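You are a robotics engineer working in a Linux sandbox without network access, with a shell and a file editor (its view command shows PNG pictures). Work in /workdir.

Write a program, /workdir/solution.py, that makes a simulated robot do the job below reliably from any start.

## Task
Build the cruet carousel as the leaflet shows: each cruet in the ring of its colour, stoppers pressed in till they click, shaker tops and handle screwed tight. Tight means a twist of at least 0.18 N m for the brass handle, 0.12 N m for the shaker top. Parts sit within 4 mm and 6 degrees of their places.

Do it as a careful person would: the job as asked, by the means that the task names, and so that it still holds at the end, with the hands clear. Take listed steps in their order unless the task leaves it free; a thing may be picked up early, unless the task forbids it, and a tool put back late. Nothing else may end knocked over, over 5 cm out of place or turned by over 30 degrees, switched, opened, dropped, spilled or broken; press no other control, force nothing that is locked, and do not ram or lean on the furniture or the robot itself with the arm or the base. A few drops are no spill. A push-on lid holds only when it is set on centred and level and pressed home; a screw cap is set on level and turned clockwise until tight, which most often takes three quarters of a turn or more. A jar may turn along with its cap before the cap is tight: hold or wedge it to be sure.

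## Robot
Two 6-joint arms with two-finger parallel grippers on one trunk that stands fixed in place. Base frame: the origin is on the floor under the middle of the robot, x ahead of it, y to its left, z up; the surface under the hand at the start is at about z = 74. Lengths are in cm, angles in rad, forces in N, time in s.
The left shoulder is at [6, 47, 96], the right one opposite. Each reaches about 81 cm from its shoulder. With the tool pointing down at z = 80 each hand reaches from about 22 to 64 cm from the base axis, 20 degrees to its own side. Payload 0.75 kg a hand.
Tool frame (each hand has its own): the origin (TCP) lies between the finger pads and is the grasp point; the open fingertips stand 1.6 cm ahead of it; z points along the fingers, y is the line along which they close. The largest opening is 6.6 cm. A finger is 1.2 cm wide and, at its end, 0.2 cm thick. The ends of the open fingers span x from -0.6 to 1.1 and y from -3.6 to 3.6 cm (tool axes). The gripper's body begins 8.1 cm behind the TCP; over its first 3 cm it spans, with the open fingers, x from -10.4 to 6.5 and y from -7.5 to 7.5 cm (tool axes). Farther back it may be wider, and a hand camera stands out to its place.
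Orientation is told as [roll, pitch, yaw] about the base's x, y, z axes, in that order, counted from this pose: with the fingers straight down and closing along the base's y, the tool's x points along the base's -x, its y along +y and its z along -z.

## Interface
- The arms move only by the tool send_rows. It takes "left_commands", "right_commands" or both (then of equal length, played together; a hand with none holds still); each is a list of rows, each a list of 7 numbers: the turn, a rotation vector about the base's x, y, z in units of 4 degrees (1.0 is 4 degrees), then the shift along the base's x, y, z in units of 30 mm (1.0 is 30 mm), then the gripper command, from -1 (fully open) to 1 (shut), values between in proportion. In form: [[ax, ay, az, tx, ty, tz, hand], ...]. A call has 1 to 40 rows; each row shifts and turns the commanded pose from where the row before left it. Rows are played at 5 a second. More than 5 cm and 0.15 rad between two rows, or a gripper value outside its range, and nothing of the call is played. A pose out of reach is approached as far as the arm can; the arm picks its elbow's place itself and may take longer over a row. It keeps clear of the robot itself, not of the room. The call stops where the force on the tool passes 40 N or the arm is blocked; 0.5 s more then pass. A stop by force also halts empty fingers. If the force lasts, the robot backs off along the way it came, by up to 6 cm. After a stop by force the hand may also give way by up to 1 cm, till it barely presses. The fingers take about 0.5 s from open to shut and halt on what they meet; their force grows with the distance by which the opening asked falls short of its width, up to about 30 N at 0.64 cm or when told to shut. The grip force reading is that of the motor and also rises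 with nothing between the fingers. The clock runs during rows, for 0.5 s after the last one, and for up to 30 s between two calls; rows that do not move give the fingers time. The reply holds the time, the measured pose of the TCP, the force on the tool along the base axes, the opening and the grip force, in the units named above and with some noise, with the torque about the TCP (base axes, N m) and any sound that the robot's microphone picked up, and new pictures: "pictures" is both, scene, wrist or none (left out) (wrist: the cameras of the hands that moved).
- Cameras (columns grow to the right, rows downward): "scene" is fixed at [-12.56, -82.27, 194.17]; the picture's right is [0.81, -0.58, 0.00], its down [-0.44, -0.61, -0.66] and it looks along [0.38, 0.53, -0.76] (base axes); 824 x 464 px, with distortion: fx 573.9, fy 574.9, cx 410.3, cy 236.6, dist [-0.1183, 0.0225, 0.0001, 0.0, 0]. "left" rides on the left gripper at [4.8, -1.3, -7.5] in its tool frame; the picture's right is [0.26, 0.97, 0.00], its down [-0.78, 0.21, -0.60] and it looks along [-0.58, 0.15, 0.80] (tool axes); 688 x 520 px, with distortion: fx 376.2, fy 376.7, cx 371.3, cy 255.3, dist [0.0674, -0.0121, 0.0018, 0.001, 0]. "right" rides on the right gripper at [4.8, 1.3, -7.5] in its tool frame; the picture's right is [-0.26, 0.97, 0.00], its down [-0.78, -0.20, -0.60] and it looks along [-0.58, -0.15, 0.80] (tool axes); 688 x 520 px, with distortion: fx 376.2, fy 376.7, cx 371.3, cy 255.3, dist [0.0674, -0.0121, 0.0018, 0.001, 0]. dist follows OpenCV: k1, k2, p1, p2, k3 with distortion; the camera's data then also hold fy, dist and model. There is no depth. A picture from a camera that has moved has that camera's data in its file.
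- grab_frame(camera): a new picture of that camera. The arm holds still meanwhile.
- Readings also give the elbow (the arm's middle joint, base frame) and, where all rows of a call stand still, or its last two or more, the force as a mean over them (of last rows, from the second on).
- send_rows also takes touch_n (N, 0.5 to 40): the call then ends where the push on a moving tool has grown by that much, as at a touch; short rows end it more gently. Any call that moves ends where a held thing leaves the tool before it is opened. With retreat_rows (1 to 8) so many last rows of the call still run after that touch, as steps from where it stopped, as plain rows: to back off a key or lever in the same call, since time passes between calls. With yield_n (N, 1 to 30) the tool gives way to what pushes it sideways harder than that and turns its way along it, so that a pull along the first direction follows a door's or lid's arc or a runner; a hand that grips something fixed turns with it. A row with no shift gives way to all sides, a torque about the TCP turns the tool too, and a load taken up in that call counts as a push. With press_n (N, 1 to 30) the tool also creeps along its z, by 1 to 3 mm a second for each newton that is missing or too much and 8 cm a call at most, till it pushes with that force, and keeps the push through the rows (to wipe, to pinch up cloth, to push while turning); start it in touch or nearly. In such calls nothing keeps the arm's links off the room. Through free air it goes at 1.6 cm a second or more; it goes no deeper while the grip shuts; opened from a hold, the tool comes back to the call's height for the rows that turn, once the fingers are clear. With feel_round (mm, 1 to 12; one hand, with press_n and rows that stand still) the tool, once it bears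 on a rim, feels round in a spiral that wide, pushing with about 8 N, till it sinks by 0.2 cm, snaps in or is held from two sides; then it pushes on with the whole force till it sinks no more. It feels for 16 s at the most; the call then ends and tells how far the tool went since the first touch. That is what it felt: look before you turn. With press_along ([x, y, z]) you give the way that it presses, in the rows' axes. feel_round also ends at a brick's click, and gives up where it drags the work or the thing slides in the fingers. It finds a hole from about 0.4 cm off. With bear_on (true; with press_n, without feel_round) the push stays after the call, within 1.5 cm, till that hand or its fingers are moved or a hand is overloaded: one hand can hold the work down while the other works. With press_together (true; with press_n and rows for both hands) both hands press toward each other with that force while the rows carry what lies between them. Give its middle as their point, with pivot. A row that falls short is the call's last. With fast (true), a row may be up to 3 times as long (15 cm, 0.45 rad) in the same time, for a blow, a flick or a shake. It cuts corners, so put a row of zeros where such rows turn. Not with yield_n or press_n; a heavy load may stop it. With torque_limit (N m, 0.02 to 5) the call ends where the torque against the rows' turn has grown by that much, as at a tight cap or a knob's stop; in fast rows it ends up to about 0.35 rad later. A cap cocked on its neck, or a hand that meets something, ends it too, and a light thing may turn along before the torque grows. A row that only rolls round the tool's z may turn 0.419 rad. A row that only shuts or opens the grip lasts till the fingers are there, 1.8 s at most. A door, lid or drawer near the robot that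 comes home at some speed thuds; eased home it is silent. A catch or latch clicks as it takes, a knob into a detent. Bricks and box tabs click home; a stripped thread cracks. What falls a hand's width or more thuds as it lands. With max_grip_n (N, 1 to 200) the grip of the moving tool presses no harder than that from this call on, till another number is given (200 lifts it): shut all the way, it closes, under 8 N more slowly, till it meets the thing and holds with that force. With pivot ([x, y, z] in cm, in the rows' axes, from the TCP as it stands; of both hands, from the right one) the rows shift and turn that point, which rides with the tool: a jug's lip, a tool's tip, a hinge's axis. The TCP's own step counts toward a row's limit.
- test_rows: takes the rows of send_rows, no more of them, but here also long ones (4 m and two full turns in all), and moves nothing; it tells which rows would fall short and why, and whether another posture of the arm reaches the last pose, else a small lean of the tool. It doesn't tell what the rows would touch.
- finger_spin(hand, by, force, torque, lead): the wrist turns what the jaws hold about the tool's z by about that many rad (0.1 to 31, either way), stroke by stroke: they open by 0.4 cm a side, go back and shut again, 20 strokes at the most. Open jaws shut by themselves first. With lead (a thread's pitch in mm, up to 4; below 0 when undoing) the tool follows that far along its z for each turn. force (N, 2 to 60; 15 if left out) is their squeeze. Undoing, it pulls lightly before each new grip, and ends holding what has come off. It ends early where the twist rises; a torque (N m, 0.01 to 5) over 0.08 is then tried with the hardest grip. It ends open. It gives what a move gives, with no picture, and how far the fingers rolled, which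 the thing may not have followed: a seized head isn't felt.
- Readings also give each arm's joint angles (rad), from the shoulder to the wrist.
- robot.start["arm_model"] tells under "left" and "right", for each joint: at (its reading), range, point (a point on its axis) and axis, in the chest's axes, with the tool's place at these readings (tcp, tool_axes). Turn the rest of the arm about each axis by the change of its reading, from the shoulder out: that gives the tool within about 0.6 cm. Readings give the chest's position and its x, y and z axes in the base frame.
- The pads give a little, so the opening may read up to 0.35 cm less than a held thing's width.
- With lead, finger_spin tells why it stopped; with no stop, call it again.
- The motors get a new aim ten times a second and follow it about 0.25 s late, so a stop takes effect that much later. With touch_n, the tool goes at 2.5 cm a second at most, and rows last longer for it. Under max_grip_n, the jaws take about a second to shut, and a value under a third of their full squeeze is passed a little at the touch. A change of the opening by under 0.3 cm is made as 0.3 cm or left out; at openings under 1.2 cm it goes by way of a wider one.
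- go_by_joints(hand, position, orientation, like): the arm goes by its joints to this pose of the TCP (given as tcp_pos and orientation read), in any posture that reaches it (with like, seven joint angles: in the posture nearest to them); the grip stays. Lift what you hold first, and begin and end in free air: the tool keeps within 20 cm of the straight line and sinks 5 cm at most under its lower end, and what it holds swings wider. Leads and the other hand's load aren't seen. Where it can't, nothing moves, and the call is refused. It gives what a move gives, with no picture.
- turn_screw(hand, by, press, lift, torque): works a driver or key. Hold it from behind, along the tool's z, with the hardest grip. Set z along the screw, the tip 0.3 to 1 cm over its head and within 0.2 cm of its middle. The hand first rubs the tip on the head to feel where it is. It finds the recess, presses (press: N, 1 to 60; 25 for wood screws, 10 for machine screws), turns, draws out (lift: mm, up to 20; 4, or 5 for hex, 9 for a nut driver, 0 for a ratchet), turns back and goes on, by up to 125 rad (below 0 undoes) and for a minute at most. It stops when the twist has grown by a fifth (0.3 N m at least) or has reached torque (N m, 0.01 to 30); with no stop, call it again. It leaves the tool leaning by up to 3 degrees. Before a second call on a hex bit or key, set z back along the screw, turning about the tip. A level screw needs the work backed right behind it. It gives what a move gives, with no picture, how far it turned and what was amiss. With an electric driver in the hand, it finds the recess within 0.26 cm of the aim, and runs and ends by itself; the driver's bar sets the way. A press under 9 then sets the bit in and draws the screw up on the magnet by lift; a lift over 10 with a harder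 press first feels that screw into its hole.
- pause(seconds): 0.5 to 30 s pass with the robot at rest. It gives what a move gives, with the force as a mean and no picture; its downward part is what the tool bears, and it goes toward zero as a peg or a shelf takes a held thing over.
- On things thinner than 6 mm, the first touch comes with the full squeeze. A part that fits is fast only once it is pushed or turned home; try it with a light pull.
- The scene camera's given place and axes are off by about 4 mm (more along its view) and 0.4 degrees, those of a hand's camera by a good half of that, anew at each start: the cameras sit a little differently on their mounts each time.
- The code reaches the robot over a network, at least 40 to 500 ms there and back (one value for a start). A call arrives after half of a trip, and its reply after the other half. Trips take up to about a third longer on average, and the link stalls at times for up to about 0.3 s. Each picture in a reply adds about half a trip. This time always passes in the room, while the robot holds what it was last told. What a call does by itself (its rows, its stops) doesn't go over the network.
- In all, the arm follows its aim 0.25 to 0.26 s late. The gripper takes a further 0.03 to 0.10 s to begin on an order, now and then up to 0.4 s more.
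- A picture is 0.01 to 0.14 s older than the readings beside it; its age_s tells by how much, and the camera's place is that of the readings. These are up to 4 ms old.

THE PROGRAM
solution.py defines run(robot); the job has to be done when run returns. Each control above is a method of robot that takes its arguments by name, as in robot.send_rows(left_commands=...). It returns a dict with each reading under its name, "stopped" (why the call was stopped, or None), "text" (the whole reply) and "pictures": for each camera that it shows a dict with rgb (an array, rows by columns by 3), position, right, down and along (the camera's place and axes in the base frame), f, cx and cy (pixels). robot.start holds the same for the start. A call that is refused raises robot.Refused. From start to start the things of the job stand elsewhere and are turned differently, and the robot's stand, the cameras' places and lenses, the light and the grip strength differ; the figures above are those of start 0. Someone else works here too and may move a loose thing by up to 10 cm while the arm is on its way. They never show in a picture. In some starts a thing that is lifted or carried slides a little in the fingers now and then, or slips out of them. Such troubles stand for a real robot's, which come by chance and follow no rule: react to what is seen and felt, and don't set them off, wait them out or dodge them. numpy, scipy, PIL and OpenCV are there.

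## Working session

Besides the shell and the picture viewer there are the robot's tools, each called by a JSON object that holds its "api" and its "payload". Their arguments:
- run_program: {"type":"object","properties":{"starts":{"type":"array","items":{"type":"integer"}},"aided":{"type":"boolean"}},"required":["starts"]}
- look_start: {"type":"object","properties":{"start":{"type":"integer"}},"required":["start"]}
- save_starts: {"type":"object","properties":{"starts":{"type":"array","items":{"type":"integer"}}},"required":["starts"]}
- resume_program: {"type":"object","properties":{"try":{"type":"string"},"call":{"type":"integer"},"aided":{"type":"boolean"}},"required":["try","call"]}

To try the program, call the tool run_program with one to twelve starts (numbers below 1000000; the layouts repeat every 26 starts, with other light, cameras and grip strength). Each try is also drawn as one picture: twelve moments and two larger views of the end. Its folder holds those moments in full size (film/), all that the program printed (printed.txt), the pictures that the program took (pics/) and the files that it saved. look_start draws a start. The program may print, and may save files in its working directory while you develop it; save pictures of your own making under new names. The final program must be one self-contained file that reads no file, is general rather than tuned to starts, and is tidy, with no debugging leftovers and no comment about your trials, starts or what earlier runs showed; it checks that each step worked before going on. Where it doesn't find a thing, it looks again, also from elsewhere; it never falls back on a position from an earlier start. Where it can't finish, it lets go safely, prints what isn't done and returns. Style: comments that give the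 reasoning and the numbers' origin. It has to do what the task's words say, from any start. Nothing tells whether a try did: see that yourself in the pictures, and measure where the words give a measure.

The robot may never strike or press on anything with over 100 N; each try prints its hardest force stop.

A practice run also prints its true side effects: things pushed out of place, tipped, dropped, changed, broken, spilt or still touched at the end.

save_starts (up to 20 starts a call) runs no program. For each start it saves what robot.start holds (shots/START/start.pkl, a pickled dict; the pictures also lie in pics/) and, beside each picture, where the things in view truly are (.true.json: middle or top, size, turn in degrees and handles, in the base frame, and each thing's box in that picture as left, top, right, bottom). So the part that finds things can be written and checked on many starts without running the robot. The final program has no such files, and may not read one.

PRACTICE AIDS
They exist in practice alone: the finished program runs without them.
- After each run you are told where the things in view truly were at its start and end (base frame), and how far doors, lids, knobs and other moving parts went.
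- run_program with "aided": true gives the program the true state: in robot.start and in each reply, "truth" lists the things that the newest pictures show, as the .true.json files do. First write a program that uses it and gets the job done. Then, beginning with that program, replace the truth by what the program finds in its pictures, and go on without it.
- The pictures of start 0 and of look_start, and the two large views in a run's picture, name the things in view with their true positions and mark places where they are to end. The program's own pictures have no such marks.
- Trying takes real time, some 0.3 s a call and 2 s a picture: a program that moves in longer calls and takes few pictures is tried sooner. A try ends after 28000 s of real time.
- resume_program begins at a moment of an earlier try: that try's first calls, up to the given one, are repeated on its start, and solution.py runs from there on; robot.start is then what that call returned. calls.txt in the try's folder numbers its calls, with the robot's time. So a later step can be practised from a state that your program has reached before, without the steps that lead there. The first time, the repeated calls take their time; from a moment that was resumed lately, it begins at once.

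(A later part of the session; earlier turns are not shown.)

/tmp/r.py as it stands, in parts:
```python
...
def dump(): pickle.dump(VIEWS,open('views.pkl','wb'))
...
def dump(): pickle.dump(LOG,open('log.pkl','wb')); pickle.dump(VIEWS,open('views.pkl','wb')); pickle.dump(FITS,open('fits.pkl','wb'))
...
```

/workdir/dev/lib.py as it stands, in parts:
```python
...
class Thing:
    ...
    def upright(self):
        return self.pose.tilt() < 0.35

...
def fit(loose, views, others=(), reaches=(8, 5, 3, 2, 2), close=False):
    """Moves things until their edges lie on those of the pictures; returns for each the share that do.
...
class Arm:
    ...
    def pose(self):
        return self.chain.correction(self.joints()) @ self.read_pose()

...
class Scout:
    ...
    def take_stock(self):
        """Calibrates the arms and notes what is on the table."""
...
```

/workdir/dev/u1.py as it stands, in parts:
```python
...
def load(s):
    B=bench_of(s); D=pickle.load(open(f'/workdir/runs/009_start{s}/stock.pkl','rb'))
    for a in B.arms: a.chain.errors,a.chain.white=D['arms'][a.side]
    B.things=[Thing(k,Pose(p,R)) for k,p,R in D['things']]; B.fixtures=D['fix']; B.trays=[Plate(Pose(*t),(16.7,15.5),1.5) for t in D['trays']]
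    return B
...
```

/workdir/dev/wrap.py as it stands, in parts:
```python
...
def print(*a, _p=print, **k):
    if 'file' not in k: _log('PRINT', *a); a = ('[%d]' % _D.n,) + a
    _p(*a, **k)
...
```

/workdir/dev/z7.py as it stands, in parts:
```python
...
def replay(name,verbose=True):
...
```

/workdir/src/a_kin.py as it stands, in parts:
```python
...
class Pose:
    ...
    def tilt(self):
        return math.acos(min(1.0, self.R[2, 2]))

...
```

```bash
cd /workdir; cat src/f_find.py; cat dev/z7.py
```

```text
def calibrate(views, chains, tracks, things=(), rounds=12):
    """Finds both arms' reading errors from the feature tracks and, once found, the parts' edges.

    The features tie the views together; the parts, which stand at known heights, fix the rest.
    Returns the share of the features that fit.
    """
    prior, each = np.tile(Chain.SPREAD, len(chains)) ** -2.0, len(Chain.SPREAD)
    for view in views:
        view.update()
    for k in range(rounds):
        H, g, follow, share = feature_equations(views, chains, tracks, 1.5 if things else max(1.5, 40 * 0.6 ** k))
        H, g = H + np.diag(prior), g + prior * np.concatenate([chain.errors for chain in chains])
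        solutions = []
        for thing in things:
            rows = [np.zeros((0, len(g) + 4))]
            for view in views:
                J, offset, weight, points = edge_equations(thing, view, things, max(2.0, 6.0 - 1.5 * k))
                by_error = np.zeros((len(J), len(g)))
                first = each * chains.index(view.chain)
                by_camera = -np.c_[J[:, :3], np.cross(points - view.pose.p, J[:, :3])]
                by_error[:, first:first + each] = by_camera @ view.by_errors()
                # Neighbouring edge points err alike: a part counts for some 40 of them in a view.
                weight = weight * 40.0 / (40.0 + weight.sum()) / 0.5 ** 2
                rows.append(np.c_[J[:, [0, 1, 5]], by_error, -offset] * np.sqrt(weight)[:, None])
            A = np.concatenate(rows)
            N = A.T @ A
            solved = np.linalg.solve(N[:3, :3] + np.diag([1.0, 1.0, 100.0]), N[:3, 3:])
            N = N[3:, 3:] - N[3:, :3] @ solved
            H, g = H + N[:-1, :-1], g + N[:-1, -1]
            solutions.append(solved)
        step = -np.linalg.solve(H, g)
        follow(step)
        for thing, solved in zip(things, solutions):
            x, y, spin = -solved @ np.r_[step, 1.0]
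            thing.pose = thing.pose.moved(np.array([x, y, 0, 0, 0, spin]))
        for i, chain in enumerate(chains):
            chain.errors += step[each * i:each * i + each]
        for view in views:
            view.update()
    return share


class Chart:
    """A patch of the table as the views show it from above, level by level."""

    def __init__(self, views, low, high, cell=0.1):
        self.views, self.cell = views, cell
        self.xs, self.ys = (np.arange(a, b, cell) for a, b in zip(low, high))
        self.fields = {}

    def points(self, z, stride=1):
        x, y = np.meshgrid(self.xs[::stride], self.ys[::stride], indexing="ij")
        return np.stack([x, y, np.full(x.shape, z)], axis=-1)

    def from_above(self, view, z):
        """A view redrawn on the level z: (slices of the chart, colours, weights); None if it shows none of it."""
        coarse = self.points(z, 8)
        pixels = view.project(coarse).astype(np.float32)
        rise = view.pose.p - coarse
        far = np.linalg.norm(rise, axis=-1)
        # Far and slanting parts of a view are too coarse to count.
        steep, near = np.clip(2.5 * (rise[..., 2] / far - 0.35), 0, 1), np.clip((50 - far) / 20, 0, 1)
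        weight = view.clear_at(pixels) * steep * near
        i, j = np.nonzero(weight)
        if len(i) < 4 or i.min() == i.max() or j.min() == j.max():
            return None
        part = np.s_[i.min():i.max() + 1, j.min():j.max() + 1]
        size = (8 * (j.max() - j.min()), 8 * (i.max() - i.min()))
        pixels, weight = (cv2.warpAffine(a[part].astype(np.float32), np.diag([8.0, 8.0, 1.0])[:2], size)
                          for a in (pixels, weight))
        colours = cv2.remap(view.smooth, pixels, None, cv2.INTER_LINEAR).astype(np.float32)
        return np.s_[8 * i.min():8 * i.max(), 8 * j.min():8 * j.max()], colours, weight * view.clear_at(pixels)

    def field(self, z):
        """The mean direction of edges on a level: cosine and sine of twice their normal's angle, by their strength.

        Edges that truly lie on the level agree between the views; all others average out.
        """
        z = round(z, 1)
        if z not in self.fields:
            total = np.zeros((3, len(self.xs), len(self.ys)), np.float32)
            for view in self.views:
                drawn = self.from_above(view, z)
                if drawn:
                    part, colours, weight = drawn
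                    root = np.sqrt(colours + 15.0)  # as in edge_strength
                    gx, gy = (cv2.Sobel(root, cv2.CV_32F, *order) for order in ((0, 1), (1, 0)))
                    xx, yy, xy = (np.einsum("ijk,ijk->ij", a, b) for a, b in ((gx, gx), (gy, gy), (gx, gy)))
                    total[:, part[0], part[1]] += weight * np.array([xx - yy, 2 * xy, xx + yy + 1.5]) / (xx + yy + 1.5)
            self.fields[z] = (total[:2] / (total[2] + 0.15)).astype(np.float16)
        return self.fields[z]

    def match(self, points, tangents):
        """How well edges through these points, with x and y counted from each place of the chart, show (up to 1)."""
        n = int(np.abs(points[:, :2]).max() / self.cell) + 3
        cells = np.round(points[:, :2] / self.cell).astype(int) + n
        twice = 2 * np.arctan2(tangents[:, 0], -tangents[:, 1])
        score = np.zeros((len(self.xs), len(self.ys)), np.float32)
        for z in np.unique(points[:, 2].round(1)):
            own = points[:, 2].round(1) == z
            for field, part in zip(self.field(z), (np.cos, np.sin)):
                kernel = np.zeros((2 * n + 1, 2 * n + 1), np.float32)
                np.add.at(kernel, tuple(cells[own].T), part(twice[own]) / len(points))
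                score += cv2.filter2D(field.astype(np.float32), -1, cv2.GaussianBlur(kernel, (0, 0), 0.7),
                                      borderType=cv2.BORDER_CONSTANT)
        return score

    def glints(self, z):
        """How far small white spots on a level stand out from their surroundings, as a share of white."""
        total = np.zeros((2, len(self.xs), len(self.ys)), np.float32)
        disc = cv2.getStructuringElement(cv2.MORPH_ELLIPSE, (int(1.1 / self.cell),) * 2)
        for view in self.views:
            drawn = self.from_above(view, z)
            if drawn:
                part, colours, weight = drawn
                pale = (colours / view.chain.white).min(axis=2).astype(np.float32)
                spots = cv2.morphologyEx(pale, cv2.MORPH_TOPHAT, disc)
                total[:, part[0], part[1]] += weight * np.array([spots, np.ones_like(spots)])
        return total[0] / (total[1] + 0.15)

    def peaks(self, score, count):
        """The cells of the highest scores that lie at least 1.2 cm apart."""
        cells, score, n = [], score.copy(), int(1.2 / self.cell)
        for _ in range(count):
            i, j = np.unravel_index(score.argmax(), score.shape)
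            cells.append((i, j))
            score[max(i - n, 0):i + n + 1, max(j - n, 0):j + n + 1] = -1
        return cells


# The circles (radius, height) by which each kind is first spotted from above.
MARKS = {
    "foot": [(5.32, 1.55), (3.89, 1.55), (8.5, 1.0)],
    "cage": [(6.1, 1.0), (0.65, 1.87)],
    "platter": [(9.8, 0.95), (1.69, 3.22)],
    "collar": [(1.4, 0.8), (0.5, 0.8)],
    "handle": [(0.78, 6.33), (1.27, 5.81)],
    "pepper": [(1.4, 6.0), (1.03, 6.0)],
    "salt": [(1.4, 6.0), (1.03, 6.0)],
    "chilli": [(2.0, 4.8), (1.64, 4.8)],
    "vinegar": [(1.08, 7.62), (0.65, 7.62)],
    "soy": [(1.08, 7.62), (0.65, 7.62)],
    "lid": [(2.0, 0.98)],
    "stopper": [(0.8, 2.58), (1.1, 2.0)],
    "top": [(1.66, 1.56)],
}


def rests(kind):
    """The poses in which a part can rest on level ground at height zero, the upright one first."""
    shape = KINDS[kind][0][0]
    poses = [Pose(np.zeros(3))]
    if kind not in ("foot", "cage", "platter", "ball"):
        section = np.r_[shape.section, shape.section * [-1, 1]]
        corners = section[ConvexHull(section).vertices]
        centre = np.array([0.0, shape.surface()[0][:, 2].mean()])
        for a, b in zip(corners, np.roll(corners, -1, axis=0)):
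            nr, nz = unit((b - a)[::-1] * [1.0, -1.0])
            length = np.linalg.norm(b - a)
            if nr > 0.1 and length > 1.0 and 0.15 < (centre - a) @ (b - a) / length ** 2 < 0.85:
                poses.append(Pose(UP * (a @ [nr, nz]), turn([0.0, math.atan2(nr, -nz), 0.0])))
        if kind not in ("collar", "lid"):  # the collar is the same either way up; the lid can't stand on its knob
            poses.append(Pose(UP * shape.height, turn([0.0, math.pi, 0.0])))
    return poses


def resting(kind, rest, place, yaw):
    """The pose of a part that rests as in rest, turned by yaw, with its middle over a place on the ground."""
    return Pose(place, turn(UP * yaw)) @ rest.shifted(-Thing(kind, rest).middle() * [1, 1, 0])


def matches(chart, thing):
    """For each yaw that matters, how well a thing at its height would show at each place of the chart."""
    rest = thing.pose
    if thing.kind == "ball":
        yield 0.0, chart.glints(rest.p[2] + 1.5)
    elif thing.upright():
        ring = np.array([heading(a) for a in np.arange(400) * math.pi / 200])
        marks = [(r * ring + UP * (rest.p[2] + z), np.cross(UP, ring)) for r, z in MARKS[thing.kind]]
        yield 0.0, chart.match(*(np.concatenate(part) for part in zip(*marks)))
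    else:
        # Its edges as seen from above, as far as they run level, each put on the nearest half centimetre.
        eye = rest.local(thing.middle() + [0.1, 0.1, 60.0])
        points, tangents = thing.pieces[0][0].edges(eye, 0.05)
        points, tangents = rest.apply(points), tangents @ rest.R.T
        keep = (np.abs(tangents[:, 2]) < 0.6) & ~thing.blocks(points, rest.apply(eye))
        points, tangents = points[keep] - thing.middle() * [1, 1, 0], tangents[keep]
        points[:, 2] = np.round(points[:, 2] * 2) / 2
        for yaw in np.arange(1 if thing.inverted() else 24) * math.pi / 12:
            yield yaw, chart.match(points @ turn(UP * yaw).T, tangents @ turn(UP * yaw).T)


def candidates(chart, kind, rest, free, count):
    """Things of a kind, resting in the pose rest, at the likeliest of the chart's free places."""
    thing = Thing(kind, rest)
    score, best_yaw = np.full(free.shape, -1.0), np.zeros(free.shape)
    for yaw, trial in matches(chart, thing):
        better = free & (trial > score)
        score[better], best_yaw[better] = trial[better], yaw
    things = []
    for i, j in chart.peaks(score, count):
        if score[i, j] > 0.15:
            things.append(Thing(kind, resting(kind, rest, [chart.xs[i], chart.ys[j], 0.0], best_yaw[i, j])))
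            if len(thing.pieces) > 1:
                find_spin(things[-1], chart.views)
    return things


def find_spin(thing, views, others=()):
    """Turns the cage or the platter about its axis until its pockets or rings lie on those of the pictures.

    It turns by half their pitch at the most, so each piece keeps its number.
    """
    pitch = 2 * math.pi / (len(thing.pieces) - 1)
    shape, offset = thing.pieces[1]
    spins = np.arange(-0.5, 0.5, 0.01) * pitch
    phi = np.arange(20) * math.pi / 10
    out = np.c_[np.cos(phi), np.sin(phi), 0 * phi]
    centres = np.array([[turn(UP * spin) @ piece[1] for piece in thing.pieces[1:]] for spin in spins])
    total, count = np.zeros(len(spins)), np.zeros(len(spins))
    for view in views:
        if view.may_show(thing.middle(), thing.size):
            # Inside a pocket or ring the colour is another than just outside.
            inner, outer = (view.project(thing.pose.apply(centres[:, :, None] + out * (shape.radius + d)
                                                          + UP * (shape.height + 1.0) / 2)) for d in (-0.45, 0.45))
            flat = inner.reshape(len(spins), -1, 2).astype(np.float32)
            clear = view.clear_at(flat) * view.clear_at(outer.reshape(flat.shape).astype(np.float32))
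            change = np.linalg.norm(view.tones(inner) - view.tones(outer), axis=-1)
            total += (np.minimum(change, 3.0).reshape(clear.shape) * clear).sum(axis=1)
            count += clear.sum(axis=1)
    thing.pose = Pose(thing.pose.p, thing.pose.R @ turn(UP * spins[np.argmax(total / (count + 10))]))


class Plate:
    """A flat rectangle with round corners that lies roughly square to the robot: a tray or the ball strip."""

    def __init__(self, pose, half, corner):
        self.pose, self.half, self.corner = pose, np.array(half), corner

    def border(self, spacing, inset=0.0):
        """Points and tangents along its straight edges."""
        points, tangents = [], []
        for axis, sign in ((0, 1), (0, -1), (1, 1), (1, -1)):
            length = self.half[1 - axis] - max(self.corner, inset)
            for t in np.linspace(-length, length, int(2 * length / spacing) + 2):
                points.append(np.eye(3)[axis] * sign * (self.half[axis] - inset) + np.eye(3)[1 - axis] * t)
                tangents.append(np.eye(3)[1 - axis])
        return self.pose.apply(points), np.array(tangents) @ self.pose.R.T

    def outside(self, points):
        """How far points lie outside it, seen from above; below zero within."""
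        beyond = np.abs((points[..., :2] - self.pose.p[:2]) @ self.pose.R[:2, :2]) - self.half
        return np.linalg.norm(np.maximum(beyond, 0), axis=-1) + np.minimum(beyond.max(axis=-1), 0)


def find_plate(chart, half, corner, z, allowed):
    """The best match for a plate with its top at z and its middle at an allowed place: (score, plate)."""
    best = (-1.0, None)
    for yaw in np.radians(np.arange(-15.0, 15.1)):
        plate = Plate(Pose(UP * z, turn(UP * yaw)), half, corner)
        score = np.where(allowed, chart.match(*plate.border(chart.cell)), -1)
        (i, j), = chart.peaks(score, 1)
        plate.pose.p[:2] = chart.xs[i], chart.ys[j]
        best = max(best, (score[i, j], plate), key=lambda b: b[0])
    return best
from v import *
import lib,sys
def replay(name,verbose=True):
    R=Run(name); ns=list(R.meta); st=R.st
    class Rb: start=st; Refused=Exception
    J=Job(Rb()); 
    for a in J.bench.arms: R.C[a.side]=a.chain
    V=[R.view(n) for n in ns if n<=R.upto] if hasattr(R,'upto') else [R.view(n) for n in ns[:32]]
    rest=V[24:]
    J.scout.survey=lambda: V[:24]
    def around(p,offs,d=28):
        out=[rest.pop(0) for _ in offs if rest]
        for v in out: v.update()
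        return out
    J.scout.views_around=around
    return R,J,V
if __name__=='__main__':
    R,J,V=replay(sys.argv[1].replace('.','_start'))
    cal=lib.calibrate
    def c(views,chains,tracks,things=(),rounds=12):
        r=cal(views,chains,tracks,things,rounds); print('calib share %.2f'%r,len(tracks[4]),[t.kind+str(t.pose.p) for t in things][:3])
        for ch in chains: print('  ',np.degrees(ch.errors[:6]).round(2),ch.errors[6:9],np.degrees(ch.errors[9:12]).round(2),ch.errors[12:15],np.degrees(ch.errors[15:]).round(2))
        return r
    lib.calibrate=c
    f0=lib.fit
    def f(loose,views,*a,**k):
        r=f0(loose,views,*a,**k)
        for t,x in r.items():
            if x>.22 and t.kind!='ball' and (t.upright() or x>.3): print('   ',t.kind,t.pose.p,'%.0fdeg %.2f'%(math.degrees(t.pose.tilt()),x), J.scout.looks_right(t,views))
        return r
    lib.fit=f
    J.scout.take_stock()
    pickle.dump([(a.chain.errors,a.chain.white) for a in J.bench.arms],open('/tmp/cal.pkl','wb'))
```

```bash
nproc; free -g | head -2; cd /workdir; cat src/d_shape.py; ls runs | wc -l; ls -d runs/02[6-9]* runs/03*
```

```text
2
               total        used        free      shared  buff/cache   available
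Mem:               3           0           2           0           0           3


class Shape:
    """A solid of revolution: its section as (radius, height) corners, going out, up and back in.

    rims lists the corners that show as crisp circles (all, if left out); limbs tells whether its
    sides show too; a hole is not solid.
    """

    def __init__(self, section, rims=None, limbs=True, solid=True):
        self.section = np.array(section, float)
        self.rims = self.section[self.section[:, 0] > 0 if rims is None else np.array(rims, int)]
        self.radius, self.height = self.section.max(axis=0)
        a, b = self.section, np.roll(self.section, -1, axis=0)
        real = (a[:, 0] > 0) | (b[:, 0] > 0)
        self.a, self.b = a[real], b[real]
        self.normals = unit((self.b - self.a)[:, ::-1] * [1.0, -1.0])
        self.limbs, self.solid = limbs, solid
        # Its outer corners and the middles between them, each with all that lies below, fill it out.
        outer = np.r_[self.section, (self.a + self.b) / 2]
        hidden = ((outer[:, None] <= outer).all(axis=2) & (outer[:, None] < outer).any(axis=2)).any(axis=1)
        self.steps = np.unique(outer[~hidden], axis=0)

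    def edges(self, eye, spacing):
        """Points and tangents of the rims and limbs, as seen from eye (all in its own axes)."""
        points, tangents = [np.zeros((0, 3))], [np.zeros((0, 3))]
        for r, z in self.rims:
            phi = np.linspace(0, 2 * math.pi, int(np.clip(2 * math.pi * r / spacing, 12, 160)), endpoint=False)
            c, s = np.cos(phi), np.sin(phi)
            points.append(np.c_[r * c, r * s, np.full(len(phi), z)])
            tangents.append(np.c_[-s, c, np.zeros(len(phi))])
        off, bearing = max(math.hypot(eye[0], eye[1]), 1e-6), math.atan2(eye[1], eye[0])
        for a, b, n in zip(self.a, self.b, self.normals) if self.limbs else ():
            cosine = (a[0] - n[1] / n[0] * (eye[2] - a[1])) / off if n[0] > 0.05 else 2.0
            if abs(cosine) < 1:
                count = max(1, int(np.linalg.norm(b - a) / spacing))
                rz = a + (b - a) * ((np.arange(count) + 0.5) / count)[:, None]
                for phi in (bearing + math.acos(cosine), bearing - math.acos(cosine)):
                    lift = np.array([heading(phi), UP])
                    points.append(rz @ lift)
                    tangents.append(np.tile(unit(b - a) @ lift, (count, 1)))
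        return np.concatenate(points), np.concatenate(tangents)

    def surface(self, count=160):
        """Points spread evenly over its faces, and their normals."""
        area = np.cumsum(np.linalg.norm(self.b - self.a, axis=1) * (self.a + self.b)[:, 0])
        k = np.arange(count)
        face = np.searchsorted(area, (k + 0.5) / count * area[-1])
        rz = self.a[face] + (self.b - self.a)[face] * (0.2 + 0.6 * (k * 0.7549 % 1))[:, None]
        out = np.c_[np.cos(k * 2.39996), np.sin(k * 2.39996)]  # the golden angle
        return np.c_[out * rz[:, :1], rz[:, 1]], np.c_[out * self.normals[face, :1], self.normals[face, 1]]

    def blocks(self, points, eye):
        """Whether the sight lines from points to eye cut one of its faces (each is a cone)."""
        d = eye - points
        far = np.linalg.norm(d, axis=1, keepdims=True)
        d = d / far
        aa = (d[:, :2] ** 2).sum(axis=1, keepdims=True)
        bb = (d[:, :2] * points[:, :2]).sum(axis=1, keepdims=True)
        cc = (points[:, :2] ** 2).sum(axis=1, keepdims=True)
        nr, nz = self.normals.T
        k0, k1 = (self.normals * self.a).sum(axis=1) - nz * points[:, 2:], -nz * d[:, 2:]
        A, B, C = nr ** 2 * aa - k1 ** 2, nr ** 2 * bb - k0 * k1, nr ** 2 * cc - k0 ** 2
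        square = B * B - A * C
        hit = np.zeros(len(points), bool)
        side = self.b - self.a
        for sign in (1.0, -1.0):
            t = (-B + sign * np.sqrt(np.maximum(square, 0))) / np.where(np.abs(A) < 1e-12, 1e-12, A)
            r = np.sqrt(np.maximum(aa * t * t + 2 * bb * t + cc, 0)) - self.a[:, 0]
            z = points[:, 2:] + t * d[:, 2:] - self.a[:, 1]
            along = (r * side[:, 0] + z * side[:, 1]) / (side ** 2).sum(axis=1)
            hit |= ((square > -1e-9) & (t > 0.06) & (t < far) & (along >= 0) & (along <= 1)
                    & (np.abs(r * nr + z * nz) < 1e-3)).any(axis=1)
        return hit


class Sphere(Shape):
    """A ball resting on its origin; only its silhouette shows."""

    def __init__(self, radius):
        angles = np.linspace(0, math.pi, 9)
        super().__init__(radius * np.c_[np.sin(angles).round(6), 1 - np.cos(angles)], rims=[])

    def edges(self, eye, spacing):
        centre = UP * self.radius
        towards, sine = unit(eye - centre), self.radius / np.linalg.norm(eye - centre)
        a = unit(np.cross(towards, [0.8, 0.6, 0.0]))
        b = np.cross(towards, a)
        phi = np.linspace(0, 2 * math.pi, int(np.clip(2 * math.pi * self.radius / spacing, 16, 80)), endpoint=False)
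        c, s = np.cos(phi)[:, None], np.sin(phi)[:, None]
        return centre + self.radius * (sine * towards + math.sqrt(1 - sine ** 2) * (c * a + s * b)), c * b - s * a


class Thing:
    """A part: its pose (origin in the middle of its underside) and its pieces, each a shape with an offset."""

    def __init__(self, kind, pose, rims_only=False):
        self.kind, self.pose = kind, pose
        self.pieces = KINDS[kind][:1] if rims_only else KINDS[kind]
        self.radius = self.pieces[0][0].radius
        self.height = self.pieces[0][0].height
        self.size = math.hypot(self.radius, self.height / 2) + 0.1  # of a sphere that holds it

    def middle(self):
        return self.pose.apply(UP * self.height / 2)

    def skin(self):
        """Points all over it, in its own axes."""
        shape = self.pieces[0][0]
        out = np.array([heading(a) for a in np.arange(20) * math.pi / 10])
        rims = [out * r + UP * z for r, z in shape.section]
        return np.concatenate([shape.surface(int(40 + 6 * self.radius ** 2))[0]] + rims)

    def upright(self):
        return self.pose.tilt() < 0.35

    def inverted(self):
        return self.pose.tilt() > math.pi - 0.35

    def away(self, point):
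        """The level distance of its middle from a point, or from many."""
        return np.linalg.norm(np.asarray(point)[..., :2] - self.middle()[:2], axis=-1)

    def posts(self):
        """Upright cylinders (x, y, radius, top) that together hold it."""
        if self.upright():
            return np.array([[*p[:2], r, p[2]] for shape, offset in self.pieces if shape.solid
                             for r, z in shape.steps for p in [self.pose.apply(offset + UP * z)]])
        tilt = self.pose.tilt()
        over = self.radius * math.sin(tilt) + 0.15 * self.height * abs(math.cos(tilt))
        return np.array([[*p[:2], self.radius, p[2] + over]
                         for p in self.pose.apply(np.outer(np.linspace(0.15, 0.85, 4) * self.height, UP))])

    def blocks(self, points, eye):
        points, eye = self.pose.local(points), self.pose.local(eye)
        near = np.linalg.norm(np.cross(unit(eye - points), UP * self.height / 2 - points), axis=1) < self.size
        hit = np.zeros(len(points), bool)
        if near.any():
            for shape, offset in self.pieces:
                if shape.solid:
                    hit[near] |= shape.blocks(points[near] - offset, eye - offset)
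        return hit

    def visible(self, points, view, others):
        keep = view.in_sight(points)
        for thing in [self] + [t for t in others if t is not self]:
            if keep.any() and (thing is self or thing.may_hide(self, view.pose.p)):
                keep[keep] = ~thing.blocks(points[keep], view.pose.p)
        return keep

    def may_hide(self, other, eye):
        a, b = self.middle() - eye, other.middle() - eye
        near, far = np.linalg.norm(a), np.linalg.norm(b)
        return (near - self.size < far + other.size
                and np.linalg.norm(a / near - b / far) < 1.3 * (self.size / near + other.size / far))

    def colours(self, views, others=(), piece=0):
        """Colours from all over one piece's visible surface, as shares of the cameras' white."""
        shape, offset = self.pieces[piece]
        points, normals = shape.surface()
        points, normals = self.pose.apply(points + offset), normals @ self.pose.R.T
        colours = [np.zeros((0, 3))]
        for view in views:
            facing = points[np.sum(unit(view.pose.p - points) * normals, axis=1) > 0.4]
            facing = facing[self.visible(facing, view, others)]
            if len(facing):
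                colours.append(view.sample(view.project(facing)) / view.chain.white)
        return np.concatenate(colours)

    def glint(self, views, others=()):
        """How much a ball's mirror image of the lamp stands out from all round it (up to about 1).

        From any side that image lies at the ball's focus, half its radius above its middle. A sharp
        one stands out by three quarters of white.
        """
        focus, rises = self.pose.p + UP * 1.5, []
        ring = np.array([0.5 * heading(a)[:2] for a in np.arange(12) * math.pi / 6])
        offsets = shift_grid(X_AXIS, Y_AXIS, 0.33, 0.08)[:, None, :2] + np.r_[np.zeros((1, 2)), ring]
        for view in views:
            if view.may_show(focus, 0.0) and self.visible(self.pose.p[None] + UP * 2.0, view, others)[0]:
                pixels = view.project(focus) + offsets * view.focal / view.pose.local(focus)[2]
                pale = (view.sample(pixels) / view.chain.white).min(axis=-1)
                rises.append((pale[:, 0] - pale[:, 1:].max(axis=1)).max())
        # In some views a hand shades the lamp.
        return float(np.percentile(rises, 70)) / 0.75 if rises else 0.0

    def outline(self, view, others=(), pixels=5.0):
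        """Its visible edges in a view, about that many pixels apart: points and picture normals."""
        eye = self.pose.local(view.pose.p)
        if not view.may_show(self.middle(), self.size):
            return np.zeros((0, 3)), np.zeros((0, 2))
        spacing = pixels * max(np.linalg.norm(eye), 6.0) / view.focal[0]
        parts = [shape.edges(eye - offset, spacing) for shape, offset in self.pieces]
        points = self.pose.apply(np.concatenate([p + offset for (p, _), (_, offset) in zip(parts, self.pieces)]))
        tangents = np.concatenate([t for _, t in parts]) @ self.pose.R.T
        keep = self.visible(points, view, others)
        points, tangents = points[keep], tangents[keep]
        along = unit(view.project(points + 0.01 * tangents) - view.project(points))
        return points, along[:, ::-1] * [1.0, -1.0]


def edge_strength(view, pixels, normals, reach):
    """Colour contrast across each edge, at offsets of half a pixel out to reach on both sides."""
    steps = np.arange(-2 * reach - 2, 2 * reach + 3) * 0.5
    line = pixels[:, None] + steps[None, :, None] * normals[:, None]
    aside = normals[:, None, ::-1] * [1.5, -1.5]
    colours = view.sample(np.stack([line - aside, line, line + aside])).mean(axis=0)
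    # Dividing by the brightness's root keeps edges in the shade comparable with those in the light.
    change = colours[:, 4:] - colours[:, :-4]
    return np.linalg.norm(change, axis=2) / np.sqrt(colours[:, 2:-2].mean(axis=2) + 15.0), steps[2:-2]


def nearest_edges(view, pixels, normals, reach):
    """For each predicted edge the offset (px) of the best edge near it, and how clear that is (0..1)."""
    strength, steps = edge_strength(view, pixels, normals, int(math.ceil(reach)) + 1)
    mid = strength[:, 1:-1]
    peak = (mid >= strength[:, :-2]) & (mid > strength[:, 2:])
    clear = mid ** 2 / (mid ** 2 + 0.9 ** 2)  # the grain alone gives about 0.3
    merit = np.where(peak, clear * np.sqrt(np.sqrt(mid)) * np.exp(-(steps[1:-1] / reach) ** 2), 0.0)
    k, rows = merit.argmax(axis=1), np.arange(len(pixels))
    left, top, right = (strength[rows, k + i] for i in range(3))
    offset = steps[k + 1] + 0.25 * (left - right) / np.minimum(left - 2 * top + right, -1e-6)
    found = merit[rows, k] > 0
    return np.where(found, offset, 0.0), np.where(found, clear[rows, k], 0.0)


def edge_equations(thing, view, others, reach):
    """Edge misses of a thing in a view: (change with its twist, misses in px, weights, points)."""
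    points, normals = thing.outline(view, others)
    if len(points) < 4:
        return np.zeros((0, 6)), np.zeros(0), np.zeros(0), np.zeros((0, 3))
    # Nearer than 20 cm, the sections' own error of some 0.3 mm outgrows a pixel.
    reach *= np.clip(20.0 / np.linalg.norm(thing.middle() - view.pose.p), 1.0, 2.0)
    offset, clear = nearest_edges(view, view.project(points), normals, reach)
    across = np.einsum("ni,nij->nj", normals, view.by_point(points))
    weight = clear / (1 + (offset / (0.35 * reach + 0.3)) ** 2) ** 2
    return np.c_[across, np.cross(points - thing.pose.p, across)], offset, weight, points


def fit(loose, views, others=(), reaches=(8, 5, 3, 2, 2), close=False):
    """Moves things until their edges lie on those of the pictures; returns for each the share that do.

    loose lists (things, spread): these things may be off together, about the first one's origin, by
    six sizes (cm, rad) along the base axes, or by twists given as rows. Each view may be off by the
    half millimetre that the calibration leaves. In close work, though, places count as the working
    hand sees them: its view, the first, stays, and the others are shifted to agree with it.
    """
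    bases = [np.diag(spread) if np.ndim(spread) == 1 else np.array(spread) for _, spread in loose]
    bases = [basis[np.abs(basis).sum(axis=1) > 0] for basis in bases]
    ends = np.cumsum([0] + [len(basis) for basis in bases])
    twists = {thing: np.zeros((ends[-1], 6)) for group, _ in loose for thing in group}
    for (group, _), basis, first in zip(loose, bases, ends):
        for thing in group:
            swing = np.cross(basis[:, 3:], thing.pose.p - group[0].pose.p)
            twists[thing][first:first + len(basis)] = np.c_[basis[:, :3] + swing, basis[:, 3:]]
    total, others = np.zeros(ends[-1]), list(dict.fromkeys([*twists, *others]))
    gives = [0.0] + [0.1] * (len(views) - 1) if close else [0.05] * len(views)
    drifts = np.zeros((len(views), 3))
    for reach in reaches:
        H, g, solutions = np.eye(len(total)), -total, []
        tally = {thing: np.array([0.0, 5.0]) for thing in twists}
        for view, give, drift in zip(views, gives, drifts):
            N = np.zeros((len(total) + 4,) * 2)
            for thing, twist in twists.items():
                J, offset, weight, _ = edge_equations(thing, view, others, reach)
                A = np.c_[J[:, :3] * give, J @ twist.T, offset]
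                N += A.T @ (A * weight[:, None])
                tally[thing] += weight.sum(), len(weight)
            N[:3, -1] -= drift
            solutions.append(np.linalg.solve(N[:3, :3] + np.eye(3), N[:3, 3:]))
            N = N[3:, 3:] - N[3:, :3] @ solutions[-1]
            H, g = H + N[:-1, :-1], g + N[:-1, -1]
        step = np.linalg.solve(H, g)
        total = total + step
        for thing, twist in twists.items():
            thing.pose = thing.pose.moved(step @ twist)
        for view, give, drift, solved in zip(views, gives, drifts, solutions) if close else ():
            drift += solved @ np.r_[-step, 1.0]
            view.shift(give * solved @ np.r_[step, -1.0])
    # A ball mirrors its surroundings, so its faint edge says little about whether it is there.
    return {thing: thing.glint(views, others) if thing.kind == "ball" else good / count
            for thing, (good, count) in tally.items()}


def showing_through(thing, host, views, others):
    """The share that shows of those of the host's edges which the thing would hide if it were there."""
    good, count = 0.0, 5.0
    for view in views:
        points, normals = host.outline(view, [other for other in others if other is not thing], 3.0)
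        behind = thing.blocks(points, view.pose.p)
        if behind.sum() > 3:
            offset, clear = nearest_edges(view, view.project(points[behind]), normals[behind], 2)
            good, count = good + (clear / (1 + offset ** 2) ** 2).sum(), count + behind.sum()
    return good / count


def shift_grid(first, second, reach, step):
    """Twists that shift along two directions by up to reach."""
    ticks = np.arange(-round(reach / step), round(reach / step) + 1) * step
    return np.array([np.r_[a * first + b * second, 0, 0, 0] for a in ticks for b in ticks if math.hypot(a, b) <= reach])


def best_twist(things, twists, views, others):
    """Of many small motions about the first thing's origin the one that matches best, and how well (0..1)."""
    origin, others = things[0].pose.p, list(dict.fromkeys([*things, *others]))
    turns = Rotation.from_rotvec(twists[:, 3:]).as_matrix()
    score, count = np.zeros(len(twists)), 1
    for view in views:
        points, normals = map(np.concatenate, zip(*[thing.outline(view, others, 8.0) for thing in things]))
        if len(points):
            pixels = view.project((points - origin) @ turns.transpose(0, 2, 1) + origin + twists[:, None, :3])
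            across, along = (np.sum((view.tones(pixels + d) - view.tones(pixels - d)) ** 2, axis=-1)
                             for d in (1.3 * normals, normals[:, ::-1] * [1.3, -1.3]))
            score, count = score + (across / (across + 3 * along + 0.3)).sum(axis=1), count + len(points)
    # Chance moves the score by a quarter of the count's root; a motion has to gain more than that.
    size = np.linalg.norm(twists, axis=1)
    best = np.argmax(score - 0.6 * math.sqrt(count) * np.sqrt(size / size.max()))
    return twists[best], score[best] / (count + 10)


def scan(things, twists, views, others=()):
    """Moves things by the best of these twists.

    This finds the right edges where fit, which goes to the nearest ones, would settle on wrong ones.
    """
    twist, origin = best_twist(things, twists, views, others)[0], things[0].pose.p
    for thing in things:
        thing.pose = Pose(origin + twist[:3], turn(twist[3:])) @ thing.pose.shifted(-origin)
111
runs/026_start0
runs/026_start1
runs/026_start10
runs/026_start18
runs/026_start19
runs/026_start20
runs/026_start24
runs/026_start4
runs/026_start5
runs/026_start9
runs/027_start11
runs/027_start12
runs/027_start19
runs/027_start2
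runs/027_start20
runs/027_start3
runs/027_start6
runs/027_start7
runs/027_start8
runs/027_start9
runs/028_start10
runs/028_start13
runs/028_start14
runs/028_start15
runs/028_start16
runs/028_start17
runs/028_start21
runs/028_start22
runs/028_start23
runs/028_start25
runs/029_start29
runs/029_start30
runs/029_start31
runs/029_start35
runs/029_start36
runs/029_start37
runs/029_start44
runs/029_start45
runs/029_start46
runs/029_start52
runs/030_start0
runs/030_start9
runs/031_start0
runs/031_start11
runs/031_start13
runs/031_start14
runs/031_start18
runs/031_start20
runs/031_start5
runs/031_start9
runs/032_start55
runs/032_start57
runs/032_start59
runs/032_start60
runs/032_start61
runs/032_start62
runs/032_start63
runs/032_start64
runs/032_start66
runs/032_start71
runs/033_start101
runs/033_start103
runs/033_start78
runs/033_start80
runs/033_start82
runs/033_start93
runs/033_start95
runs/033_start96
runs/033_start98
runs/033_start99
```

```bash
cd /workdir/dev; cat v.py | head -80; cat dev.sh; cat build.sh; ./dev.sh "{}" ; cat > z10.py <<'E'
from z7 import *
import time
for name in sys.argv[1:]:
    t0=time.time()
    R,J,V=replay(name.replace('.','_start'))
    try:
        J.scout.take_stock()
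    except Exception as e:
        print(name,'FAIL',repr(e)); continue
    B=J.bench; V=V[:32]
    out=[]
    for t in B.things:
        s=fit([([t],(0.01,0.01,0,0,0,0))],V,B.things,(2,))[t]
        out.append('%s%s %.2f'%(t.kind[:4],'' if t.upright() else '/%.0f'%math.degrees(t.pose.tilt()),s))
    print(name,len(B.things),'%.0fs'%(time.time()-t0),' '.join(o for o in out if not o.startswith('ball')),flush=True)
    pickle.dump(([(a.chain.errors,a.chain.white) for a in B.arms],[(t.kind,t.pose.p,t.pose.R) for t in B.things]),open('/tmp/st_%s.pkl'%name,'wb'))
E
export OMP_NUM_THREADS=1 OPENBLAS_NUM_THREADS=1
(python z10.py 033.93 033.78 033.80 033.82 033.96 032.55 032.57 032.59 032.60 032.61 > /tmp/z10a.txt 2>&1 &) ; (python z10.py 033.95 033.98 033.99 033.101 033.103 032.62 032.63 032.64 032.66 032.71 > /tmp/z10b.txt 2>&1 &) ; sleep 150; cat /tmp/z10a.txt /tmp/z10b.txt
```

```text
from tools import *
def allp(f):
    out=[]
    with open(f,'rb') as h:
        while True:
            try: out.append(pickle.load(h))
            except EOFError: return out
class Run:
    def __init__(self,name):
        self.dir=glob.glob(f'/workdir/runs/{name}')[0]; self.s=int(self.dir.split('start')[1])
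        self.meta={d['n']:d for d in allp(self.dir+'/views.pkl')}; self.fits=allp(self.dir+'/fits.pkl') if os.path.exists(self.dir+'/fits.pkl') else []
        self.st=start_of(self.s%26); self.C={h:Chain(self.st,h) for h in('left','right')}
        if self.fits: self.use(self.fits[0])
    def calls(self): return {c[0]:c for c in allp(self.dir+'/calls.pkl')}
    def use(self,F):
        for h,c in self.C.items(): c.errors,c.white=F['arms'][h]
    def view(self,n):
        d=self.meta[n]; R=d['read'][1]; f=sorted(glob.glob(self.dir+'/pics/*.png'),key=lambda x:int(os.path.basename(x).split('_')[0]))[-len(self.meta):][list(self.meta).index(n)]
        assert d['side'] in f; rgb=cv2.imread(f)[:,:,::-1]
        pic=dict(rgb=rgb,position=d['read'][0],right=R[:,0],down=R[:,1],along=R[:,2],f=d['focal'][0],fy=d['focal'][1],cx=d['centre'][0],cy=d['centre'][1],dist=d['dist'])
        v=View(pic,self.C[d['side']],d['q'],Pose(*d['tool']),d['opening']); v.h=d['side']; v.n=n; return v
    def snap(self,n):
        F=[f for f in self.fits if max(v[0] for v in f['views'])<=n][-1]; self.use(F)
        V=[self.view(v[0]) for v in F['views']]
        for v,m in zip(V,F['views']): v.other_hands=[(Pose(*p),hand_hulls(V[0].opening)) for p in m[2]]
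        T=[Thing(k,Pose(p,R)) for k,p,R,_ in F['things']]
        return V,T,[t for t,x in zip(T,F['things']) if x[3]]
    def job(self,step):
        import lib
        f=glob.glob(f'{self.dir}/st/s_{step}_*.pkl')[0]
        class U(pickle.Unpickler):
            def persistent_load(s,i): return getattr(lib,i[1]) if i[0]=='class' else None if i[0]=='robot' else KINDS[i[1]]
        return U(open(f,'rb')).load()[2]
if __name__=='__main__':
    ims=[]; half=float(sys.argv[1])
    for a in sys.argv[2:]:
        name,ns=a.split(':'); R=Run(name.replace('.','_start'))
        for n in map(int,ns.split(',')):
            V,T,L=R.snap(n)
            for v in V[:2]:
                for things in ((),T):
                    im=zoom(v,L[0].middle(),half,320,things) if half else (overlay(v,T) if things else None)
                    if im is not None: cv2.putText(im,f'{name}:{v.n}{v.h[0]}',(3,12),0,.45,(0,255,255),1); ims.append(im)
    cv2.imwrite('/workdir/v/a.png',mont(ims,4 if half else 2))
#!/bin/bash
# dev.sh "{'minutes':60, 'stop':'mount a lid', START:'mode'}": builds solution.py with the development wrapper
cd /workdir; cat src/[a-z]_*.py > dev/lib.py; cat dev/lib.py dev/wrap.py > solution.py; echo "${1:-dict()}" > dev/cfg; python -m py_compile solution.py
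#!/bin/bash
cd /workdir; cat src/[a-y]_*.py > dev/lib.py; cat dev/lib.py ${1:-src/z_run.py} > solution.py
033.93 20 63s foot 0.55 cage 0.52 plat 0.58 chil 0.50 salt 0.58 pepp 0.45 vine 0.47 hand 0.62 lid 0.48 top 0.55 top 0.52 coll 0.63 stop 0.50 stop/90 0.37
033.78 21 25s foot 0.59 cage 0.68 plat 0.52 chil 0.63 salt 0.63 pepp 0.51 soy 0.50 vine 0.57 hand 0.49 lid 0.65 top 0.65 top 0.61 coll 0.51 stop 0.62 stop 0.62
033.80 21 39s foot 0.59 cage 0.66 plat 0.51 chil 0.59 salt 0.60 pepp 0.52 soy 0.51 vine 0.53 hand 0.52 lid 0.55 top 0.66 top 0.67 coll 0.59 stop 0.66 stop 0.65
033.95 21 45s foot 0.61 cage 0.73 plat 0.57 chil 0.62 salt 0.61 pepp 0.51 soy 0.53 vine 0.57 hand 0.48 lid 0.59 top 0.61 top 0.61 coll 0.62 stop 0.60 stop/90 0.37
033.98 21 62s foot 0.54 cage 0.60 plat 0.52 chil 0.59 salt 0.52 pepp 0.46 soy 0.43 vine 0.46 hand 0.58 lid 0.46 top 0.51 top 0.50 coll 0.59 stop 0.42 stop/90 0.34
033.99 21 41s foot 0.61 cage 0.63 plat 0.57 chil 0.60 salt 0.61 pepp 0.51 soy 0.46 vine 0.56 hand 0.58 lid 0.58 top 0.63 top 0.59 coll 0.65 stop 0.68 stop 0.55
```

```bash
cd /workdir/dev; python - <<'E'
import json,glob
seen={}
for f in glob.glob('/workdir/shots/15/pics/*.true.json'):
    T=json.load(open(f)); T=T['things'] if isinstance(T,dict) else T
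    for t in T: seen[t['name']]=t['centre']
print(seen)
E
python - <<'E'
import pickle,numpy as np
np.set_printoptions(precision=2,suppress=True)
for k,p,R in pickle.load(open('/tmp/st_033.93.pkl','rb'))[1]: print(k,p,round(R[2,2],2))
E
cat /workdir/src/b_view.py | sed -n 1,60p
```

```text
{'carousel foot': [50.5, -1.1, 78.6], 'ball cage': [58.6, -39.0, 75.4], 'steel ball': [36.3, 15.0, 75.5], 'bamboo platter': [53.3, 22.7, 76.1], 'brass collar': [51.1, 37.5, 74.9], 'soy bottle': [60.6, -20.8, 78.3], 'vinegar bottle': [62.3, -27.7, 78.3], 'chilli pot': [54.3, -20.3, 76.9], 'chilli pot lid': [45.3, -26.7, 75.9], 'salt shaker': [54.3, -27.7, 77.5], 'pepper shaker': [46.0, -20.3, 77.5]}
foot [50.45 -1.29 74.  ] 1.0
cage [ 58.47 -39.25  74.5 ] 1.0
platter [53.31 22.59 74.5 ] 1.0
chilli [ 54.2  -20.56  74.5 ] 1.0
salt [ 54.2  -27.97  74.5 ] 1.0
pepper [ 45.91 -20.54  74.5 ] 1.0
vinegar [ 62.14 -28.    74.5 ] 1.0
handle [61.74 36.98 74.5 ] 1.0
lid [ 45.23 -26.95  74.5 ] 1.0
top [ 38.48 -38.55  74.5 ] 1.0
top [ 46.56 -37.34  74.5 ] 1.0
collar [51.2  37.42 74.5 ] 1.0
stopper [ 48.19 -43.35  74.5 ] 1.0
stopper [ 31.47 -24.44  75.1 ] 0.0
ball [40.34 27.36 74.5 ] 1.0
ball [36.3  14.99 74.5 ] 1.0
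ball [36.37 37.95 74.5 ] 1.0
ball [49.01 32.58 74.5 ] 1.0
ball [36.3  19.61 74.5 ] 1.0
ball [43.04 35.32 74.5 ] 1.0


class Block:
    """A convex piece of the hand, lofted through rectangles (x0, x1, y0, y1, z)."""

    def __init__(self, spacing, *slices):
        corners = [(x, y, z) for x0, x1, y0, y1, z in slices for x in (x0, x1) for y in (y0, y1)]
        self.planes = np.unique(ConvexHull(corners).equations.round(5), axis=0)
        points = []
        for a, b in zip(np.array(slices), np.array(slices[1:])):
            for x0, x1, y0, y1, z in np.linspace(a, b, int(abs(b[4] - a[4]) / spacing) + 2):
                xs, ys = (np.linspace(u, v, int((v - u) / spacing) + 2) for u, v in ((x0, x1), (y0, y1)))
                points += [(x, y, z) for x in xs for y in ys if x in (x0, x1) or y in (y0, y1) or z == slices[0][4]]
        self.points = np.array(points)


# The hand in tool axes (cm). A finger's y counts outward from its pad: a blade that widens from
# the tip, then its thick root. Finger sizes are read off the hand camera's pictures; those of the
# palm, the camera's stalk and the housing opposite to it are from the robot's description.
PAD_X, TIP_Z = 0.35, 1.6
FINGER = [Block(0.6, (-0.25, 0.95, 0.0, 0.2, TIP_Z), (-1.7, 2.7, 0.2, 2.0, -4.8)),
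          Block(1.2, (-1.7, 2.7, 0.3, 2.2, -4.8), (-2.3, 3.2, 0.4, 2.2, -5.5), (-2.3, 3.2, 0.4, 2.2, -6.4),
                (-1.8, 1.8, 0.4, 2.2, -8.1))]
BODY = [Block(1.6, (-2.8, 2.8, -7.5, 7.5, -8.1), (-3.5, 3.5, -7.5, 7.5, -11.5)),
        Block(2.5, (-3.5, 3.5, -3.5, 3.5, -11.5), (-3.5, 3.5, -3.5, 3.5, -23.0)),
        Block(1.2, (2.5, 6.5, -2.8, 2.8, -6.6), (2.5, 6.5, -2.8, 2.8, -10.5)),
        Block(1.8, (-10.4, -2.8, -2.8, 2.8, -10.0), (-10.4, -2.8, -2.8, 2.8, -16.0))]


def finger_hulls(opening):
    return [np.c_[block.planes[:, :3] * [1.0, sign, 1.0], block.planes[:, 3] - block.planes[:, 1] * opening / 2]
            for sign in (1.0, -1.0) for block in FINGER]


def hand_hulls(opening):
    return finger_hulls(opening) + [block.planes for block in BODY]


def finger_points(opening):
    one = np.concatenate([block.points for block in FINGER]) + [0.0, opening / 2, 0.0]
    return np.r_[one, one * [1.0, -1.0, 1.0]]


BODY_POINTS = np.concatenate([block.points for block in BODY])


def hull_blocks(planes, points, eye, margin):
    """Whether the sight lines from points to eye pass through the hull, grown by margin."""
    a = points @ planes[:, :3].T + planes[:, 3] - margin
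    b = eye @ planes[:, :3].T + planes[:, 3] - margin
    with np.errstate(divide="ignore", invalid="ignore"):
        t = a / (a - b)
    enter = np.where(a > 0, np.where(b > 0, 2.0, t), 0.0).max(axis=1)
    leave = np.where((a <= 0) & (b > 0), t, 1.0).min(axis=1)
    return enter < leave


class View:
    """A picture with its camera; the camera's pose follows the arm's calibration."""
```

```bash
cd /workdir/dev; cat z6.py; python z6.py 2>/dev/null | head -40; cat /tmp/z10a.txt /tmp/z10b.txt | cut -c1-220
```

```text
from v import *
import collections
for d in sorted(glob.glob('/workdir/runs/0[23]*')):
    if not os.path.exists(d+'/calls.pkl') or int(d[14:17])<26: continue
    out=[]
    for c in allp(d+'/calls.pkl'):
        for l in c[3]['text'].splitlines():
            if 'out of reach' in l: out.append('%d:%s'%(c[0],l.split('can:')[1][:70] if 'can:' in l else l))
    if out: print(d[-11:],len(out),' | '.join(out[:3]))
/026_start0 1 63: row 1 (row 1: the arm can't take that pose from this posture; short b
/027_start3 4 703: row 3 (row 3: the arm would meet the other arm; short by 2.3 cm and 0 | 709: row 1 (row 1: the arm would meet the other arm; short by 1.4 cm and 0 | 808: row 3 (row 3: the arm would meet the other arm; short by 3.4 cm and 0
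/027_start7 2 346: row 25 (row 25: the arm is stretched; short by 0.3 cm and 0.122 rad) | 353: row 5 (row 5: joint 3 at its end (1 is at the shoulder); short by 0.4
029_start31 2 335: row 3 (row 3: the arm is stretched; short by 0.3 cm and 0.017 rad) | 394: row 2 (row 2: the arm is stretched; short by 0.4 cm and 0.017 rad)
029_start44 1 873: row 1 (row 1: the arm would meet the robot's body; short by 0.9 cm an
029_start45 1 420: row 3 (row 3: joint 2 at its end (1 is at the shoulder); short by 0.5
033_start93 7 592: row 1 (row 1: the arm would meet the other arm; short by 1.1 cm and 0 | 597: row 2 (row 2: the arm would meet the other arm; short by 1.8 cm and 0 | 602: row 1 (row 1: the arm would meet the other arm; short by 1.5 cm and 0
033.93 20 63s foot 0.55 cage 0.52 plat 0.58 chil 0.50 salt 0.58 pepp 0.45 vine 0.47 hand 0.62 lid 0.48 top 0.55 top 0.52 coll 0.63 stop 0.50 stop/90 0.37
033.78 21 25s foot 0.59 cage 0.68 plat 0.52 chil 0.63 salt 0.63 pepp 0.51 soy 0.50 vine 0.57 hand 0.49 lid 0.65 top 0.65 top 0.61 coll 0.51 stop 0.62 stop 0.62
033.80 21 39s foot 0.59 cage 0.66 plat 0.51 chil 0.59 salt 0.60 pepp 0.52 soy 0.51 vine 0.53 hand 0.52 lid 0.55 top 0.66 top 0.67 coll 0.59 stop 0.66 stop 0.65
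033.82 21 40s foot 0.61 cage 0.68 plat 0.62 chil 0.63 salt 0.62 pepp 0.53 soy 0.54 vine 0.63 hand 0.64 lid 0.63 top 0.70 top 0.64 coll 0.64 stop 0.69 stop 0.62
033.95 21 45s foot 0.61 cage 0.73 plat 0.57 chil 0.62 salt 0.61 pepp 0.51 soy 0.53 vine 0.57 hand 0.48 lid 0.59 top 0.61 top 0.61 coll 0.62 stop 0.60 stop/90 0.37
033.98 21 62s foot 0.54 cage 0.60 plat 0.52 chil 0.59 salt 0.52 pepp 0.46 soy 0.43 vine 0.46 hand 0.58 lid 0.46 top 0.51 top 0.50 coll 0.59 stop 0.42 stop/90 0.34
033.99 21 41s foot 0.61 cage 0.63 plat 0.57 chil 0.60 salt 0.61 pepp 0.51 soy 0.46 vine 0.56 hand 0.58 lid 0.58 top 0.63 top 0.59 coll 0.65 stop 0.68 stop 0.55
```

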